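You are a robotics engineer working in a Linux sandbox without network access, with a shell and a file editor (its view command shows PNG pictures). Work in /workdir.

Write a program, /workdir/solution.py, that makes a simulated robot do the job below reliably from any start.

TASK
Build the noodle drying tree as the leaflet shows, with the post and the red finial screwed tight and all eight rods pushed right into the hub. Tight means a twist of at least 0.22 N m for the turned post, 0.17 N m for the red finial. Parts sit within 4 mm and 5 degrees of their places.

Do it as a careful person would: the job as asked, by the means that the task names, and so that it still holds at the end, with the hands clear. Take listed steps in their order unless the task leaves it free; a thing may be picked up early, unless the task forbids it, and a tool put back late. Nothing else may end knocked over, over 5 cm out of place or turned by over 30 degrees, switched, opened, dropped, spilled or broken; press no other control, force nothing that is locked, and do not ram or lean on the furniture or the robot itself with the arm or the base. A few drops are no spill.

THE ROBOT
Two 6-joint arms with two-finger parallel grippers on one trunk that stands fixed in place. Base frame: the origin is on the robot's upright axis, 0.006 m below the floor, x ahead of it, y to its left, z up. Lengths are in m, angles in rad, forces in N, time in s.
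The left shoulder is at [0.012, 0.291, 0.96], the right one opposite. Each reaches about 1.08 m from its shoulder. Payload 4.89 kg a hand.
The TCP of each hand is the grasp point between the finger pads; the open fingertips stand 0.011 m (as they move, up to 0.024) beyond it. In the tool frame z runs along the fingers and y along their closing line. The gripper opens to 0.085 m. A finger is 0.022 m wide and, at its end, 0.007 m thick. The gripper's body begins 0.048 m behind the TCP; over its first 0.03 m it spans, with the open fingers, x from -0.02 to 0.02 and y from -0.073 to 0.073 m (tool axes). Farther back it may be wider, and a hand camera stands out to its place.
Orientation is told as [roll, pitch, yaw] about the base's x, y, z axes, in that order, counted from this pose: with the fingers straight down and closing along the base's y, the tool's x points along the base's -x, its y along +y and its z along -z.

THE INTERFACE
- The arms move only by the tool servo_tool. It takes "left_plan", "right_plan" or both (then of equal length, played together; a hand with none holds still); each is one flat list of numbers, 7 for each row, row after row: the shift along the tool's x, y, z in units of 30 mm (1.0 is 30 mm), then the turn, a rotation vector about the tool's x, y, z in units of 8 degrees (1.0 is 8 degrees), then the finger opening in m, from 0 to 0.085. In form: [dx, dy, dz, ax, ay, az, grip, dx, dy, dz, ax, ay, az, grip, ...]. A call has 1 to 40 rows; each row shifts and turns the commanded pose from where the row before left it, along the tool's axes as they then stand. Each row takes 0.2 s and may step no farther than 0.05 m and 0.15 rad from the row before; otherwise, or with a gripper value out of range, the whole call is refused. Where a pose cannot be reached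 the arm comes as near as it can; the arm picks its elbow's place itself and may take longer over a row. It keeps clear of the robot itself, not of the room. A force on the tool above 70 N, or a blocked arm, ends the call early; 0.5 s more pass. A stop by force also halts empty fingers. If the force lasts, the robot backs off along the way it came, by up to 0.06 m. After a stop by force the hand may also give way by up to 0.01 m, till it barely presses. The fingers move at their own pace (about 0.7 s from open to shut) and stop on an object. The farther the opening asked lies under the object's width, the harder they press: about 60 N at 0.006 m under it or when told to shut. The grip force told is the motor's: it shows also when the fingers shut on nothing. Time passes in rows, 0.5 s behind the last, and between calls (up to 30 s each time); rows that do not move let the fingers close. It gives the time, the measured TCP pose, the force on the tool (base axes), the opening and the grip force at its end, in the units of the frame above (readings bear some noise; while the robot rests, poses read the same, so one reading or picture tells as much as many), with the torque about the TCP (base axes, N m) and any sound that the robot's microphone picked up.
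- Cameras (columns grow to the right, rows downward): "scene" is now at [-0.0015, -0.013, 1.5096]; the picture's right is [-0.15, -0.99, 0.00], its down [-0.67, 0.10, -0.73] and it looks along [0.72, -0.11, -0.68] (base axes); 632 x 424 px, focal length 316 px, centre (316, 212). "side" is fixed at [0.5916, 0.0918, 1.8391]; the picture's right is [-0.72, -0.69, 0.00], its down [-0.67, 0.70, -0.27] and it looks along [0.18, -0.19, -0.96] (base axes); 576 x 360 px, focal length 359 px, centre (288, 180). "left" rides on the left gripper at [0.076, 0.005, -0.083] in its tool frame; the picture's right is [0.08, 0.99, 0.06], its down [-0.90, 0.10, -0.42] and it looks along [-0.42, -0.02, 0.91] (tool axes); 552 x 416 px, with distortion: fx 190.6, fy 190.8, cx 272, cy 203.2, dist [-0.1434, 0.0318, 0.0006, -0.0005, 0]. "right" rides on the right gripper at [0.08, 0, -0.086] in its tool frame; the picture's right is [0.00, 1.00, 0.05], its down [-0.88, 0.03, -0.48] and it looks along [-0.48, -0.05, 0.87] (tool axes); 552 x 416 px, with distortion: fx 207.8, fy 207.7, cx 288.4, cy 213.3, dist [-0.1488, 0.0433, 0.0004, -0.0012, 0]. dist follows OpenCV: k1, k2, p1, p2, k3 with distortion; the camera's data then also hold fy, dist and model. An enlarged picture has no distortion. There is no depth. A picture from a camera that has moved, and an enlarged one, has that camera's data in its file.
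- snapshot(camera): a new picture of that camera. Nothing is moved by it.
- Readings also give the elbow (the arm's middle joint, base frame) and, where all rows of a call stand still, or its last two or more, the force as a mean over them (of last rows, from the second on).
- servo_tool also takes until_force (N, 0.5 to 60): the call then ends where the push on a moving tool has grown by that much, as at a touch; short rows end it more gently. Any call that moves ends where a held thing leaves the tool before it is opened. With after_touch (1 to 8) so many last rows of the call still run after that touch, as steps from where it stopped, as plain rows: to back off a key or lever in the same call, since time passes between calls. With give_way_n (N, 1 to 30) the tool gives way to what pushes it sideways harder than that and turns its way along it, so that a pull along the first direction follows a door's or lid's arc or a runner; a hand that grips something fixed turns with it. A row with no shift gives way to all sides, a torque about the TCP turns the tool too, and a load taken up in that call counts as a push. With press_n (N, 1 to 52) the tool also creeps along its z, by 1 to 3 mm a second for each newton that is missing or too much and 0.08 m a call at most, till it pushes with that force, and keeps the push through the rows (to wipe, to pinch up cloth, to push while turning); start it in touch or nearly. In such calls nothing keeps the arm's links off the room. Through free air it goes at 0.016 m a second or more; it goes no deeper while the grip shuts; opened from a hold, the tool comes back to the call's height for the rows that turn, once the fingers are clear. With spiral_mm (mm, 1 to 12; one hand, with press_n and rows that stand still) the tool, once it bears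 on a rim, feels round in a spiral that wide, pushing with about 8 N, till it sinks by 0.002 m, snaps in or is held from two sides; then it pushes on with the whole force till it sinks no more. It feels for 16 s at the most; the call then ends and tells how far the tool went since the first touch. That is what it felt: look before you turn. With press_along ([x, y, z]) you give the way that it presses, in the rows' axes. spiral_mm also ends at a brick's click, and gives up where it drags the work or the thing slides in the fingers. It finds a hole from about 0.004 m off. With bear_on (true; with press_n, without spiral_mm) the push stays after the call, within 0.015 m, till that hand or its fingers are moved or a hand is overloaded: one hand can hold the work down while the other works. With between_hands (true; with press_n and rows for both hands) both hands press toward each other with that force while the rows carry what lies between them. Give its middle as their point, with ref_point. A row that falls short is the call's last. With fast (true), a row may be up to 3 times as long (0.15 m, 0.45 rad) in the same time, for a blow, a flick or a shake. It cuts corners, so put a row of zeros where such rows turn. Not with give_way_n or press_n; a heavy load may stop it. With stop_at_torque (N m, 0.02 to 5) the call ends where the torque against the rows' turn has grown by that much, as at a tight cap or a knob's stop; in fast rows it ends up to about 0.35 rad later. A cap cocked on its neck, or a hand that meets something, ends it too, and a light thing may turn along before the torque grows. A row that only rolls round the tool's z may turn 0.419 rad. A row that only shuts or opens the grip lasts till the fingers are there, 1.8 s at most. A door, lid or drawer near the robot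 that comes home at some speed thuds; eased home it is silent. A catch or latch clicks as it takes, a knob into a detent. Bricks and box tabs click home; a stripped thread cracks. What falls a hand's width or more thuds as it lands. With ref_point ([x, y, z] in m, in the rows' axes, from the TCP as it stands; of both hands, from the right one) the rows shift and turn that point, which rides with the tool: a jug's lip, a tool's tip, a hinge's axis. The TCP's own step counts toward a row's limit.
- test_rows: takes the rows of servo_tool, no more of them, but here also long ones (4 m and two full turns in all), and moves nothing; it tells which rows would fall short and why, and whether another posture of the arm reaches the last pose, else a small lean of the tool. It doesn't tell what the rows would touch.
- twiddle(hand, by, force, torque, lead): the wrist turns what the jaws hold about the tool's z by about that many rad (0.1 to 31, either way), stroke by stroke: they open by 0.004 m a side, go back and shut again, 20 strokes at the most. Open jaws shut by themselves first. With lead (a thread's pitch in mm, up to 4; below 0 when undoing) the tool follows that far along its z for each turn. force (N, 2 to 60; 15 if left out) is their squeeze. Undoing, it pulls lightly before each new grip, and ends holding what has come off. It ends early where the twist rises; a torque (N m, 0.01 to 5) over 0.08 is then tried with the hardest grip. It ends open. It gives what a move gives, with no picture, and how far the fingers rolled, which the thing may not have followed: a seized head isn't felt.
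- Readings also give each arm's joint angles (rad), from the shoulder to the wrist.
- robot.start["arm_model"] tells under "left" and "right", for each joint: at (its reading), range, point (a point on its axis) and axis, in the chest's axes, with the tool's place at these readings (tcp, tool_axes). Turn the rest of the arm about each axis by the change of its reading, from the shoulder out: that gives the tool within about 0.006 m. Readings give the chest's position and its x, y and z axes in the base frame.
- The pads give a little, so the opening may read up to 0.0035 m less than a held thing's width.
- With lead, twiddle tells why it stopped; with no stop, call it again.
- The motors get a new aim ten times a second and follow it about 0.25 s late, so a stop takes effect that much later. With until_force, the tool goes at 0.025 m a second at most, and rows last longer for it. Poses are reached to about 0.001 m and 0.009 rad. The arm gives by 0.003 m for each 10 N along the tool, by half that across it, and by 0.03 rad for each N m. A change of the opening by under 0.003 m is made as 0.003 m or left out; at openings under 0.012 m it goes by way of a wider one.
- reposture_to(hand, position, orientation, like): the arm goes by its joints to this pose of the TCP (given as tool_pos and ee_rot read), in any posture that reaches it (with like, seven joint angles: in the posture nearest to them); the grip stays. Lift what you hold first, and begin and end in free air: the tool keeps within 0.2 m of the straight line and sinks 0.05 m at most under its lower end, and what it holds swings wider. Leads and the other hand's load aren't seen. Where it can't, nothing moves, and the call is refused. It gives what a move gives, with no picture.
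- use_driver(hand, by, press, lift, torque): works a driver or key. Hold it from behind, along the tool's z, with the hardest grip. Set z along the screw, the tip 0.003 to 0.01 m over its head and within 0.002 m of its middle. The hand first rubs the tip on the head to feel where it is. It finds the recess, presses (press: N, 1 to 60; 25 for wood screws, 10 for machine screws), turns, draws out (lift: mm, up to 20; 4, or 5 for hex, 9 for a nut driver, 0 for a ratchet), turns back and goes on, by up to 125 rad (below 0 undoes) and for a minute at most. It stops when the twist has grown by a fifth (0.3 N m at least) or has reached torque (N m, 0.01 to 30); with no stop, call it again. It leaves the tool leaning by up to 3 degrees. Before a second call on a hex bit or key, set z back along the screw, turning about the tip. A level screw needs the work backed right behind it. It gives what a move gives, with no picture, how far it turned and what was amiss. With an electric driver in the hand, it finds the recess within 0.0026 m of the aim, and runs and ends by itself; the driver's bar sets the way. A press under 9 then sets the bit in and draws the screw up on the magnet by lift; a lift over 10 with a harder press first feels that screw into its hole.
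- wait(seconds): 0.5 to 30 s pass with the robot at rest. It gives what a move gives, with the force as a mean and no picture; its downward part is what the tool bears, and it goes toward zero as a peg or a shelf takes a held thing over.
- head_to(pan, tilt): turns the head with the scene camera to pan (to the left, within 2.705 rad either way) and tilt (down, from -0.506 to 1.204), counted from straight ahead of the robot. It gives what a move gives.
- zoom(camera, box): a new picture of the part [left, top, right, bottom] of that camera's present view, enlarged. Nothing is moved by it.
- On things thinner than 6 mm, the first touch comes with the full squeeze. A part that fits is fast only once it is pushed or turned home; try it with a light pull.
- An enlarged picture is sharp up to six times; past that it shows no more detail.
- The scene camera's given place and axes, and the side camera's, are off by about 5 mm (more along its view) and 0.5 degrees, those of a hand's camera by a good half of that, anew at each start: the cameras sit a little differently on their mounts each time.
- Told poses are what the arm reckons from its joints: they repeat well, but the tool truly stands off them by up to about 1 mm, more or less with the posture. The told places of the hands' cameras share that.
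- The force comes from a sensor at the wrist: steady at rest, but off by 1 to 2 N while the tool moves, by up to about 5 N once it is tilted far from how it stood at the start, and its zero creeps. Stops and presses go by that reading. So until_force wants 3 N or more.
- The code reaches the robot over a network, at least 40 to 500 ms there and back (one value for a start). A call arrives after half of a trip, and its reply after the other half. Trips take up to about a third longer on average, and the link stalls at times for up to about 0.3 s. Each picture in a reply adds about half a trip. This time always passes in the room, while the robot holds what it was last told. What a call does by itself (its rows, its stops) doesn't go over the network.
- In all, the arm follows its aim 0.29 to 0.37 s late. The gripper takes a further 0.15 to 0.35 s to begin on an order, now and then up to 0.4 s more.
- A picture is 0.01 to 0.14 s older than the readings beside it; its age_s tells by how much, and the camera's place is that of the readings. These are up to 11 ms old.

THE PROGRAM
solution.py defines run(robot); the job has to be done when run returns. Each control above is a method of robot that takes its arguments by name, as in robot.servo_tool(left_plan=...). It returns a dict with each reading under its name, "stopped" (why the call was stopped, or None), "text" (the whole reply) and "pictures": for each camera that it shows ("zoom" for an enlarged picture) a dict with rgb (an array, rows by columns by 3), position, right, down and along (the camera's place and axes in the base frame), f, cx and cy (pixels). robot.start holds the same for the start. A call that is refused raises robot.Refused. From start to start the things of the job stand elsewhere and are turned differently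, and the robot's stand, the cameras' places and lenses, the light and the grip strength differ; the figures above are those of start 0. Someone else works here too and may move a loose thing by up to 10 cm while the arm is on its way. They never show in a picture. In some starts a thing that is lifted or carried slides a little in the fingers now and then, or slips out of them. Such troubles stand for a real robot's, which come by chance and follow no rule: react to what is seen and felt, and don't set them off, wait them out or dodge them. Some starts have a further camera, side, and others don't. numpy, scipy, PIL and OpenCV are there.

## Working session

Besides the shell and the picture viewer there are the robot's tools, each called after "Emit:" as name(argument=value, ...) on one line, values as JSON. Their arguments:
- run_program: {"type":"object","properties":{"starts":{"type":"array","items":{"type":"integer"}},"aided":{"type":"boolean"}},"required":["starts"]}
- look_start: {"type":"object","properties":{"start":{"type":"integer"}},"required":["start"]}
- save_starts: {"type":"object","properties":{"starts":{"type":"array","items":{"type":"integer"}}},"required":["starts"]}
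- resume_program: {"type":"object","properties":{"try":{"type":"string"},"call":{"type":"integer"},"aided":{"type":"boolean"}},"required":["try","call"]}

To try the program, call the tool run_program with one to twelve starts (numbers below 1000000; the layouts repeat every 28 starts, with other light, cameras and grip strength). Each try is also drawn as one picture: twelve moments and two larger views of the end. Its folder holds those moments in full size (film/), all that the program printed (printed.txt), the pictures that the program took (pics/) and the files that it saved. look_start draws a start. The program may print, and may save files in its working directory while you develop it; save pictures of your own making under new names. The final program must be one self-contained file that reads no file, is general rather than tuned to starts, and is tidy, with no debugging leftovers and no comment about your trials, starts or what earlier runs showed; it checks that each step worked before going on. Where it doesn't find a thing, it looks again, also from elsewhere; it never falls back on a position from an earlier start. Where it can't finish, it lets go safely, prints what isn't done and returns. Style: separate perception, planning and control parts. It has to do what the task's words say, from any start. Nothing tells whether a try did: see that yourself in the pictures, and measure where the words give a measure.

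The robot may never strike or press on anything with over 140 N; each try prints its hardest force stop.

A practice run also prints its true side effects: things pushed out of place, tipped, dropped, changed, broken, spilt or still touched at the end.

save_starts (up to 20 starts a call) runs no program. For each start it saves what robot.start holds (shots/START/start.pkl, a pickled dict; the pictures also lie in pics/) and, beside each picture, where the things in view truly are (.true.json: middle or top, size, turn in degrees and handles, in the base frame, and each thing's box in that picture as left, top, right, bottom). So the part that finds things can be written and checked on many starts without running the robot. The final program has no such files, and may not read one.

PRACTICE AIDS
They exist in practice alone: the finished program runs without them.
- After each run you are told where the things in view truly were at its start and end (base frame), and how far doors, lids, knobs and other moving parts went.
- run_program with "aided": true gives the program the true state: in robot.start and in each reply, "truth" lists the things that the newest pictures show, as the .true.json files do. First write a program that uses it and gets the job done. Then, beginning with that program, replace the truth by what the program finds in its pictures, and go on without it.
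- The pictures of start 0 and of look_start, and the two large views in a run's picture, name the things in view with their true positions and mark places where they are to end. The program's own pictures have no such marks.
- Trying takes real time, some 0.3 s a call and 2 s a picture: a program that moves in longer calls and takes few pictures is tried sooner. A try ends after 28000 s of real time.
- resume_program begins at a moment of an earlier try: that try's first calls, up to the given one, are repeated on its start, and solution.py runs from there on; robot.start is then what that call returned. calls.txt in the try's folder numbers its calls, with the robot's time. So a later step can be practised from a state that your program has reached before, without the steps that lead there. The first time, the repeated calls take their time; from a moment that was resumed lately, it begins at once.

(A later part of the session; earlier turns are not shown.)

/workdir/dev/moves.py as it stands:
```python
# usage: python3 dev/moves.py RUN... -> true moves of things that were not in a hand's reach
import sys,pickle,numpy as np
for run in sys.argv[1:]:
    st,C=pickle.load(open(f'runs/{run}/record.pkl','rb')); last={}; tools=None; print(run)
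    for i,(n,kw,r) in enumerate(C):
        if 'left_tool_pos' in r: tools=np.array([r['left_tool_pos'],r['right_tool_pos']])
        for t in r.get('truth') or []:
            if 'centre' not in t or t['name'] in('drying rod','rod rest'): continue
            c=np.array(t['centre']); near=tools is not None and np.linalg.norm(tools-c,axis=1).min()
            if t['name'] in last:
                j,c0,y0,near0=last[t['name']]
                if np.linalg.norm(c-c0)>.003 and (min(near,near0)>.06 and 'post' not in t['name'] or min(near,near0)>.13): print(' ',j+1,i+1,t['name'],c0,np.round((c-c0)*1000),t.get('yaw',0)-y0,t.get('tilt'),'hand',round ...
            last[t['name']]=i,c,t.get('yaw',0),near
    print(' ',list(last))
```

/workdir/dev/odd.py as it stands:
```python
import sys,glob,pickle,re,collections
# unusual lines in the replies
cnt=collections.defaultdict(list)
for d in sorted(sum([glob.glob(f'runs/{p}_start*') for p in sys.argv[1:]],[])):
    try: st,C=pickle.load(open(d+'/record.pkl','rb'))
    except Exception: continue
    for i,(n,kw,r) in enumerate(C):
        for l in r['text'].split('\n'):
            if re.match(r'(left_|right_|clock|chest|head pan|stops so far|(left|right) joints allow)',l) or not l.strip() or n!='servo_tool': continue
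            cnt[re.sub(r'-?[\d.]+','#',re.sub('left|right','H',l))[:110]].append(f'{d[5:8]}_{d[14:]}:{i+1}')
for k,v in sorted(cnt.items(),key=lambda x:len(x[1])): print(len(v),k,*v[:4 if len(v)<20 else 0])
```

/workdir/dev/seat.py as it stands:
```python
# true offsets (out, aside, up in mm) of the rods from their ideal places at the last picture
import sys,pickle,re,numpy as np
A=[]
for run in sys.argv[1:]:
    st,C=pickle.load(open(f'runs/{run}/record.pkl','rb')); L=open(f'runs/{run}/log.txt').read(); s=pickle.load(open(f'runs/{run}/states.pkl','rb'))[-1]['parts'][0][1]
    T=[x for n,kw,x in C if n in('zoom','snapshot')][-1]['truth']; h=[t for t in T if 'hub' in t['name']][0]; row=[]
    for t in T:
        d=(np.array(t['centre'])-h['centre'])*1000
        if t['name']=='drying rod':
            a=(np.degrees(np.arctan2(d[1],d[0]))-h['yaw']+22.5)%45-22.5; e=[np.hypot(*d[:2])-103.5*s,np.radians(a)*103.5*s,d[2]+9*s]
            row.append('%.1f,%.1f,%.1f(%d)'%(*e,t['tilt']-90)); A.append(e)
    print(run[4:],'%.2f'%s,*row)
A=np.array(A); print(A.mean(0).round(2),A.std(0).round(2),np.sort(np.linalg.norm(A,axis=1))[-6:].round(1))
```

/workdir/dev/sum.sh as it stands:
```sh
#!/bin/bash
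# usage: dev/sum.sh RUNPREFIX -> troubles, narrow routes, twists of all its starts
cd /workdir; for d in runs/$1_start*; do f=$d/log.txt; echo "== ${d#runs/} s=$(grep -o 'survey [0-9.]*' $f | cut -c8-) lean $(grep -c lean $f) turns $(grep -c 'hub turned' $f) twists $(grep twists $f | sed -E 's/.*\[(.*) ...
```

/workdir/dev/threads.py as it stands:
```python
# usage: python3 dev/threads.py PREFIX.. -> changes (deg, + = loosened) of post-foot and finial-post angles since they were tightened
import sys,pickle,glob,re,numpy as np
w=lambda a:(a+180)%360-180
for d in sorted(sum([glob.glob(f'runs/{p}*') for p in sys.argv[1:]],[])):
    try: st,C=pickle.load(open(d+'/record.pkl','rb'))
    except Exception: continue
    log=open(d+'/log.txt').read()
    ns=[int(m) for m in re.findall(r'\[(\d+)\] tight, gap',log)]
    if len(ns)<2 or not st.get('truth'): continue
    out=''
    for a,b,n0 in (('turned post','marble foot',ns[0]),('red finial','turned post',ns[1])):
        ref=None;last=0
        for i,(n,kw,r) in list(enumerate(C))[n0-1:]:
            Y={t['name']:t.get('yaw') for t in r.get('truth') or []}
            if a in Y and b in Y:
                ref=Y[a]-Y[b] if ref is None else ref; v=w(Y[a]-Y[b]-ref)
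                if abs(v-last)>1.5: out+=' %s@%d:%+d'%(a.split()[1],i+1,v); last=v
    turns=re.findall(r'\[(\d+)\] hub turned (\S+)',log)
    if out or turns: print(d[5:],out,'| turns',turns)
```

```bash
cd /workdir; dev/sum.sh 041; python3 dev/odd.py 041 | cut -c1-170 | head; python3 dev/threads.py 041; python3 dev/seat.py $(ls runs | grep ^041) | tail -1; python3 dev/moves.py 041_start5036 | cut -c1-200
```

```text
== 041_start5007 s=1.038 lean 8 turns 0 twists 38(0.27 0.26 0.42) 28(0.21 0.29 0.8) 
[57] TROUBLE the post is not seen in the left hand
[219] TROUBLE the hub did not go in
== 041_start5018 s=0.9935 lean 4 turns 0 twists 31(0.23 0.23 0.49) 28(0.18 0.13 0.5) 
== 041_start5019 s=0.9881 lean 1 turns 0 twists 25(0.18 0.19 0.38) 25(0.15 0.18 0.35) 
== 041_start5020 s=1.05 lean 0 turns 1 twists 34(0.28 0.29 0.56) 49(0.33 0.32 0.49) 
== 041_start5021 s=1.053 lean 0 turns 0 twists 35(0.31 0.32 0.53) 21(0.19 0.22 0.49) 
[66] TROUBLE the thread of the post did not catch
[77] TROUBLE the thread of the post did not catch
== 041_start5022 s=0.9675 lean 2 turns 0 twists 19(0.18 0.19 0.61) 50(0.2 0.21 0.36) 
== 041_start5023 s=1.013 lean 4 turns 1 twists 32(0.34 0.35 0.48) 35(0.15 0.21 0.51) 
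== 041_start5025 s=1.032 lean 1 turns 1 twists 39(0.4 0.43 0.6) 35(0.17 0.32 0.41) 
== 041_start5026 s=0.9558 lean 4 turns 0 twists 24(0.19 0.26 0.54) 30(0.21 0.29 0.33) 
[300] TROUBLE the rod is no longer held as planned
[307] TROUBLE the rod is no longer held as planned
[339] TROUBLE the rod did not go in
== 041_start5028 s=1.039 lean 0 turns 1 twists 35(0.37 0.38 0.7) 26(0.23 0.22 0.43) 
== 041_start5032 s=0.9809 lean 0 turns 0 twists 28(0.2 0.25 0.53) 34(0.16 0.26 0.6) 
[65] TROUBLE the post is not seen in the left hand
[460] TROUBLE the fingers met something beside the rod
[465] TROUBLE the fingers met something beside the rod
== 041_start5036 s=1.025 lean 0 turns 1 twists 23(0.2 0.2 0.4) 15(0.15 0.16 0.42) 
[54] TROUBLE the fingers met something beside the post
[59] TROUBLE the fingers met something beside the post
[73] TROUBLE the fingers met something beside the post
[78] TROUBLE the fingers met something beside the post
[99] TROUBLE the tree is not where it was
2 stopped in row # (H hand): the held thing H the tool; the commanded pose is now the measured one 041_5007:55 041_5032:63
24 stopped in row # (H hand): the torque grew by the amount asked; the commanded pose is now the measured one
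395 stopped in row # (H hand): the force on the tool changed by as much as was asked; the commanded pose now lies 
041_start5020  | turns [('568', '-1.571')]
041_start5022  post@305:+5 | turns []
041_start5023  | turns [('462', '1.571')]
041_start5025  | turns [('440', '-1.571')]
041_start5028  | turns [('398', '-1.571')]
041_start5036  | turns [('447', '2.356')]
[ 0.84 -0.07 -2.29] [0.45 0.91 0.46] [3.3 3.4 3.4 3.5 3.6 3.6]
041_start5036
  80 81 marble foot [0.864 0.127 0.757] [-73.  10.   0.] 0.0 0 hand 0.18 0.21
  ['marble foot', 'eight-sided hub', 'turned post', 'red finial', 'tonic water can', 'post block', 'leaflet', 'durum flour crock']
```

```bash
cd /workdir && ls && cat build.sh && diff -r src tmp/src_041 && echo same && wc -l src/*
```

```text
__pycache__
build.sh
dev
last.sh
mont.py
pics
runs
shots
solution.py
src
start0
tmp
truths.py
# ./build.sh -> dev build with recorder;  ./build.sh final -> clean file
cd /workdir
if [ "$1" = final ]; then cat src/*.py | grep -v '#DBG$' > solution.py; else cat src/*.py dev/hook.py > solution.py; fi
python3 -m py_compile solution.py && wc -l solution.py
same
   152 src/00_head.py
   151 src/05_parts.py
   132 src/10_view.py
   133 src/12_fit.py
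   204 src/14_search.py
   105 src/30_kin.py
   364 src/32_plan.py
   154 src/40_rig.py
   275 src/50_bench.py
   312 src/52_skills.py
   172 src/60_job.py
  2154 total
```

```bash
cd /workdir && dev/lg 041_start5036 40 90 220
```

```text
[49] survey 1.025 0.742 ((foot [0.864 0.127 0.757]) (post [0.911 0.332 0.761]) (hub [ 0.926 -0.027  0.764]) (finial [ 0.662 -0.094  0.757])) 13
[49] ===== screwing the post into the foot 93.7
[49] take post left cost 12.4 at [-0.009  0.     0.026] [ 1.  0. -0.] tool [-0.007  0.013 -1.   ]
[51] lying post 1 [ 0.184  0.543 -0.043]
[53] reach left [ 0.107  0.507 -0.036] [ -0.   -0.3 -18. ] stopped in row 6 (left hand): the force on the tool changed by as much as was asked; the commanded pose now lies on the row's line, as far along as the tool got
[54] TROUBLE the fingers met something beside the post
[54] take post left cost 12.4 at [-0.009  0.     0.026] [ 1.  0. -0.] tool [-0.006  0.013 -1.   ]
[56] lying post 0.9436 [-0.014 -0.994 -0.076]
[58] reach left [-0.011 -0.993 -0.077] [  0.4   0.9 -18.1] stopped in row 6 (left hand): the force on the tool changed by as much as was asked; the commanded pose now lies on the row's line, as far along as the tool got
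[59] TROUBLE the fingers met something beside the post
[68] inspect [1. 1. 1.] [0.865 0.128 0.758]
[68] offsets
[68] take post left cost 12.78 at [-0.009  0.     0.023] [0.966 0.    0.259] tool [ 0.109 -0.219 -0.97 ]
[70] lying post 0.9506 [-0.202  1.119 -0.036]
[72] reach left [-0.18   1.13  -0.034] [ -0.5  -0.6 -14.9] stopped in row 7 (left hand): the force on the tool changed by as much as was asked; the commanded pose now lies on the row's line, as far along as the tool got
[73] TROUBLE the fingers met something beside the post
[73] take post left cost 12.79 at [-0.009  0.     0.023] [0.966 0.    0.259] tool [ 0.109 -0.219 -0.97 ]
[75] lying post 0.9745 [-0.075 -0.861 -0.06 ]
[77] reach left [-0.109 -0.881 -0.065] [ -0.8   0.9 -14.4] stopped in row 8 (left hand): the force on the tool changed by as much as was asked; the commanded pose now lies on the row's line, as far along as the tool got
[78] TROUBLE the fingers met something beside the post
[78] take post left cost 12.95 at [-0.009  0.     0.053] [ 1.  0. -0.] tool [-0.006  0.013 -1.   ]
[80] lying post 0.9545 [ 0.349  0.371 -0.033]
[82] reach left [ 0.38   0.389 -0.018] [ 0.197 -0.471  0.174] None
[83] closed -0.0005858 29.6 [-0.1  0.  -0.4]
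[85] held post 0.9414 [-0.783 -0.048  0.526] [-0.     0.008 -0.002]
[85] mounting cost inf [ 1.     0.    -0.008]
[87] held post 0.9031 [-0.346  0.598  0.944] [ 0.001 -0.005  0.   ]
[87] take post right cost 7.291 at [ 0.    -0.005  0.092] [-0.     0.5   -0.866] tool [-0.006  0.706 -0.708]
```

```bash
cd /workdir && cat src/00_head.py src/05_parts.py
```

```text
"""Builds the noodle drying tree: post into foot, hub on post, finial on top, eight rods in the hub.

The file has five parts: geometry, perception (pictures to poses), planning (poses to motions),
control (motions to robot calls) and the job, which ties them together step by step.
Poses are 4 x 4 matrices in the base frame; lengths are in m and angles in rad.
"""
import copy
import itertools
from collections import namedtuple
from contextlib import contextmanager, suppress
from functools import cached_property, lru_cache, partial

import cv2
import numpy as np
from scipy import ndimage
from scipy.sparse.csgraph import dijkstra
from scipy.spatial import cKDTree
from scipy.spatial.transform import Rotation

HANDS = ("left", "right")
OTHER = {"left": "right", "right": "left"}


class Trouble(Exception):
    """A step did not work; the message says why."""

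    tries = 12  # how often such a step is tried in all


class Impasse(Trouble):
    """A trouble that trying again is unlikely to mend."""

    tries = 4


# ======================================================================================
# Geometry
# ======================================================================================

X, Y, UP = np.eye(3)


def unit(v):
    v = np.asarray(v, float)
    return v / np.maximum(np.linalg.norm(v, axis=-1, keepdims=True), 1e-12)


def norm(v):
    return np.linalg.norm(v, axis=-1)


def heading(angle):
    """The level direction at this angle from the base's x axis."""
    return np.stack([np.cos(angle), np.sin(angle), np.zeros_like(angle, float)], -1)


def bearing(v):
    return np.arctan2(v[..., 1], v[..., 0])


def wrap(angle, period=2 * np.pi):
    return (angle + period / 2) % period - period / 2


def frame(origin, z, x):
    """Poses with the given z axes, and x axes as near to the given ones as can be."""
    origin, z, x = np.broadcast_arrays(np.asarray(origin, float), unit(z), np.asarray(x, float))
    y = unit(np.cross(z, x))
    pose = np.zeros(origin.shape[:-1] + (4, 4))
    pose[..., :3, :] = np.stack([np.cross(y, z), y, z, origin], -1)
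    pose[..., 3, 3] = 1
    return pose


def motion(shift=(0, 0, 0), turn=(0, 0, 0), about=(0, 0, 0)):
    """Rigid motions: a turn (rotation vector) about a point, then a shift."""
    shift, turn, about = np.broadcast_arrays(*(np.asarray(a, float) for a in (shift, turn, about)))
    shape = shift.shape[:-1]
    pose = np.zeros(shape + (4, 4))
    pose[..., :3, :3] = Rotation.from_rotvec(turn.reshape(-1, 3).copy()).as_matrix().reshape(shape + (3, 3))
    pose[..., :3, 3] = shift + about - np.einsum("...ij,...j->...i", pose[..., :3, :3], about)
    pose[..., 3, 3] = 1
    return pose


def inverse(pose):
    return np.linalg.inv(pose)


def apply(pose, points):
    """Points, given in the axes of one pose, in the outer frame."""
    return np.asarray(points) @ pose[:3, :3].T + pose[:3, 3]


def place(pose):
    return pose[..., :3, 3]


def axis(pose, index=2):
    return pose[..., :3, index]


def turn_of(pose):
    return Rotation.from_matrix(pose[..., :3, :3]).as_rotvec()


def turn_between(a, b):
    """The smallest turn that takes direction a to direction b."""
    normal = np.cross(a, b)
    return unit(normal) * np.arctan2(norm(normal), np.sum(a * b, -1))[..., None]


def alike(pose, other, distance, angle):
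    """Whether two poses lie within a distance and an angle of each other."""
    return norm(place(pose) - place(other)) < distance and norm(turn_of(pose @ inverse(other))) < angle


def angle_near(turn, guess):
    """The angle of a turn about an upright axis, counted so that it lies within half a turn of a guess."""
    return guess + wrap(turn_of(turn)[2] - guess)


def pivot_offset(turn, guess):
    """How far the upright axis of a turn lies from a guess; damped where the turn is too small to tell."""
    slopes = np.eye(2) - turn[:2, :2]
    return np.r_[np.linalg.solve(slopes.T @ slopes + 0.5 * np.eye(2), slopes.T @ (apply(turn, guess) - guess)[:2]), 0]


def line(start, end, step, turn_step=0.1):
    """Poses along the straight way from one pose to another, without the first."""
    shift, turn = place(end) - place(start), turn_of(end @ inverse(start))
    count = max(1, int(np.ceil(max(norm(shift) / step, norm(turn) / turn_step))))
    share = np.arange(1, count + 1)[:, None] / count
    return motion(share * shift, share * turn, place(start)) @ start


def combinations(*ranges):
    """Every combination of the values, as one flat array for each range."""
    return [grid.ravel() for grid in np.meshgrid(*ranges, indexing="ij")]


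def ramp(value, zero, one):
    """Goes from 0 to 1 as the value goes from `zero` to `one`."""
    return np.clip((value - zero) / (one - zero), 0, 1)


def moved(poses, balls):
    """Balls (x, y, z, radius), given in the axes of the poses, in the outer frame."""
    centres = balls[..., :3] @ np.swapaxes(poses[..., :3, :3], -1, -2) + place(poses)[..., None, :]
    return np.concatenate([centres, np.broadcast_to(balls[..., 3:], centres.shape[:-1] + (1,))], -1)


# ======================================================================================
# The kit
# ======================================================================================

# All figures are in mm and degrees, for a kit of size 1. Rings are (height, radius) from bottom to top.
# Pinches are the heights where fingers can hold the part. Rests are the ways it can lie on the table
# or in its rack: (tilt of its axis, height of its middle).
Kind = namedtuple("Kind", "colour sides rings pinches rests")
KINDS = {
    "foot": Kind("white", 96, [(0, 92), (4, 95), (26, 95), (30, 91)], [], [(0, 15)]),
    "post": Kind("beech", 32,
                 [(0, 3.5), (12, 3.5), (12, 20), (21.5, 20), (30, 13.3), (38, 16.2), (45, 15), (151, 15),
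                  (159, 18), (166.8, 18), (166.8, 9), (209, 9), (210.3, 7.7), (210.3, 3.5), (222, 3.5)],
                 [17, 58, 70, 82, 94, 106, 120, 136, 163, 182, 192], [(90.8, 18.8)]),
    "hub": Kind("walnut", 8, [(0, 43.9), (26, 43.9), (26, 18.8), (44, 18.8)], [35, 38.5, 41.5],
                [(0, 22), (180, 22), (90, 44), (144, 29)]),
    "finial": Kind("red", 32, [(0, 11.4), (6, 11.4), (11.1, 18.5), (17, 19), (24.6, 18.6), (28.3, 16.9), (30, 3)],
                   [17.5], [(0, 15), (50, 17.3), (90, 19), (180, 15)]),
    "rod": Kind("beech", 24, [(0, 4.1), (2.6, 6), (167.4, 6), (170, 4.1)], [85, 100, 157], [(90, 24), (90, 6)]),
    "block": Kind("oak", 4, [(0, 40), (24, 40)], [], [(0, 12), (90, 40)]),
}
THREADS = {"post": 0.22, "finial": 0.17}  # the twist that counts as tight, in N m
FIRM_TWIST = 0.32  # the least that both are tightened to
DROOP, ROD_PIVOT = 0.033, 12.5  # by how many rad a rod tips down in its hole, and about which level of it
LEAD = 0.00125 / (2 * np.pi)  # how far a thread sinks for each rad


class Shape:
    """A turned, square or eight-sided body round the z axis, with its middle at the origin."""

    def __init__(self, name, size):
        self.name, self.size, self.kind = name, size, KINDS[name]
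        self.colour = self.kind.colour
        rings = np.array(self.kind.rings) * size / 1000
        self.half = rings[-1, 0] / 2
        self.heights, self.radii = rings[:, 0] - self.half, rings[:, 1]
        self.radius = self.radii.max()
        self.extent = np.hypot(self.heights, self.radii).max()
        step = 2 * np.pi / self.kind.sides
        corners = heading((np.arange(self.kind.sides) + 0.5) * step) / np.cos(step / 2)
        self.mesh = (np.pad(self.radii, 1)[:, None, None] * corners
                     + np.pad(self.heights, 1, "edge")[:, None, None] * UP)
        onward = np.roll(self.mesh, -1, 1)
        self.normals = np.cross(onward[1:] - self.mesh[:-1], self.mesh[1:] - onward[:-1])

    def level(self, millimetres):
        """The z coordinate of a height as given in the table of kinds."""
        return np.asarray(millimetres) * self.size / 1000 - self.half

    def radius_at(self, z):
        return np.interp(z, self.heights, self.radii, 0, 0)

    def pinches(self):
        """Frames along whose y axes the body can be pinched, and its widths there; the hub also by its plate's edge."""
        heights = self.level(self.kind.pinches)
        frames, widths = motion(heights[:, None] * UP), 2 * self.radius_at(heights)
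        if self.name == "hub":
            edge = frame(self.heights[:2].mean() * UP - 0.77 * self.radius * X, Y, X)
            return np.concatenate([frames, [edge]]), np.r_[widths, np.ptp(self.heights[:2])]
        return frames, widths

    def off_axis(self, points):
        x, y = np.abs(points[..., 0]), np.abs(points[..., 1])
        if self.kind.sides > 8:
            return np.hypot(x, y)
        return np.maximum(np.maximum(x, y), (x + y) / np.sqrt(2) * (self.kind.sides == 8))

    @cached_property
    def balls(self):
        """A chain of balls that stands in for the body."""
        z = np.linspace(-1, 1, int(self.half / self.radius) + 1) * max(self.half - self.radius, 0)
        return np.c_[z[:, None] * UP, np.full_like(z, self.radius)]

    @cached_property
    def distances(self):
        """Signed distance to the surface, by distance from the axis and height, in steps of half a mm."""
        off_axis, z = np.meshgrid(np.arange(0, 0.25, 0.0005), np.arange(-0.25, 0.25, 0.0005), indexing="ij")
        solid = off_axis < self.radius_at(z)
        return 0.0005 * (ndimage.distance_transform_edt(~solid) - ndimage.distance_transform_edt(solid) + solid - 0.5)

    def distance(self, points):
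        row = np.minimum(self.off_axis(points) / 0.0005 + 0.5, 499).astype(int)
        return self.distances[row, np.clip(points[..., 2] / 0.0005 + 500.5, 0, 999).astype(int)]

    def hides(self, points, eye):
        """Which of the points lie inside the body, or behind it as seen from the eye."""
        rays = unit(points - eye)
        near = norm(np.cross(rays, eye)) < 1.2 * self.extent
        depths = np.arange(-self.extent, self.extent, 0.005)[:, None] - rays[near] @ eye
        depths = np.clip(depths, 0, norm(points[near] - eye))
        near[near] = np.any(self.distance(eye + depths[..., None] * rays[near]) < -0.0004, 0)
        return near

    def outline(self, eye, count):
        """Points on the outer contour as seen from the eye, and their outward directions."""
        lit = (np.sum(self.normals * (eye - self.mesh[:-1]), -1) > 0).astype(int)
        sense = np.concatenate([lit[1:] - lit[:-1], lit - np.roll(lit, 1, 1)])
        starts = np.concatenate([self.mesh[1:-1], self.mesh[1:]])[sense != 0]
        spans = np.concatenate([np.roll(self.mesh, -1, 1)[1:-1], self.mesh[:-1]])[sense != 0] - starts
        across = np.cross(spans, unit(eye - starts)) * sense[sense != 0, None]
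        points, outward = along_edges(starts, spans, across, count)
        depths = np.geomspace(0.001, 2 * self.extent, 16)
        sight = points + 0.0007 * outward + np.r_[depths, -depths][:, None, None] * unit(eye - points)
        outer = np.all(self.off_axis(sight) >= self.radius_at(sight[..., 2]), 0)
        return points[outer], outward[outer]


class Pads:
    """The straight edges of both finger pads of a fully open hand, in its tool frame."""

    colour = "black"

    @staticmethod
    def outline(eye, count):
        edges = []
        for side in (-1, 1):
            edges += [((-0.011, side * 0.0426, -0.02), 0.025 * UP, -X),
                      ((0.011, side * 0.044, -0.02), 0.025 * UP, X),
                      ((-0.007, side * 0.0426, 0.0113), 0.014 * X, UP)]
        starts, spans, outward = np.array(edges).transpose(1, 0, 2)
        across = unit(np.cross(spans, eye - starts))
        return along_edges(starts, spans, across * np.sign(np.sum(across * outward, -1))[:, None], count)


def along_edges(starts, spans, outward, count):
    """Points spread over edges in proportion to the lengths of their outward vectors."""
    ends = np.r_[0, np.cumsum(norm(outward))]
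    at = np.interp((np.arange(count) + 0.5) / count * ends[-1], ends, np.arange(len(ends)))
    edge = at.astype(int)
    return starts[edge] + (at - edge)[:, None] * spans[edge], unit(outward[edge])


class Part:
    """A shape with its pose in the frame of what carries it: a hand (by name), another part, or the base."""

    def __init__(self, shape, pose, carrier=None):
        self.shape, self.pose, self.carrier = shape, pose, carrier
        self.seat = None  # once mounted: the pose on its carrier at which it rests when fully home
        self.lost = False

    @property
    def offset(self):
        """How far a mounted part's middle is off its seat; for a rod: upward, aside and outward."""
        return place(inverse(self.seat) @ self.pose)

    def where(self, tools):
        if self.carrier is None:
            return self.pose
        return (tools[self.carrier] if self.carrier in HANDS else self.carrier.where(tools)) @ self.pose
```

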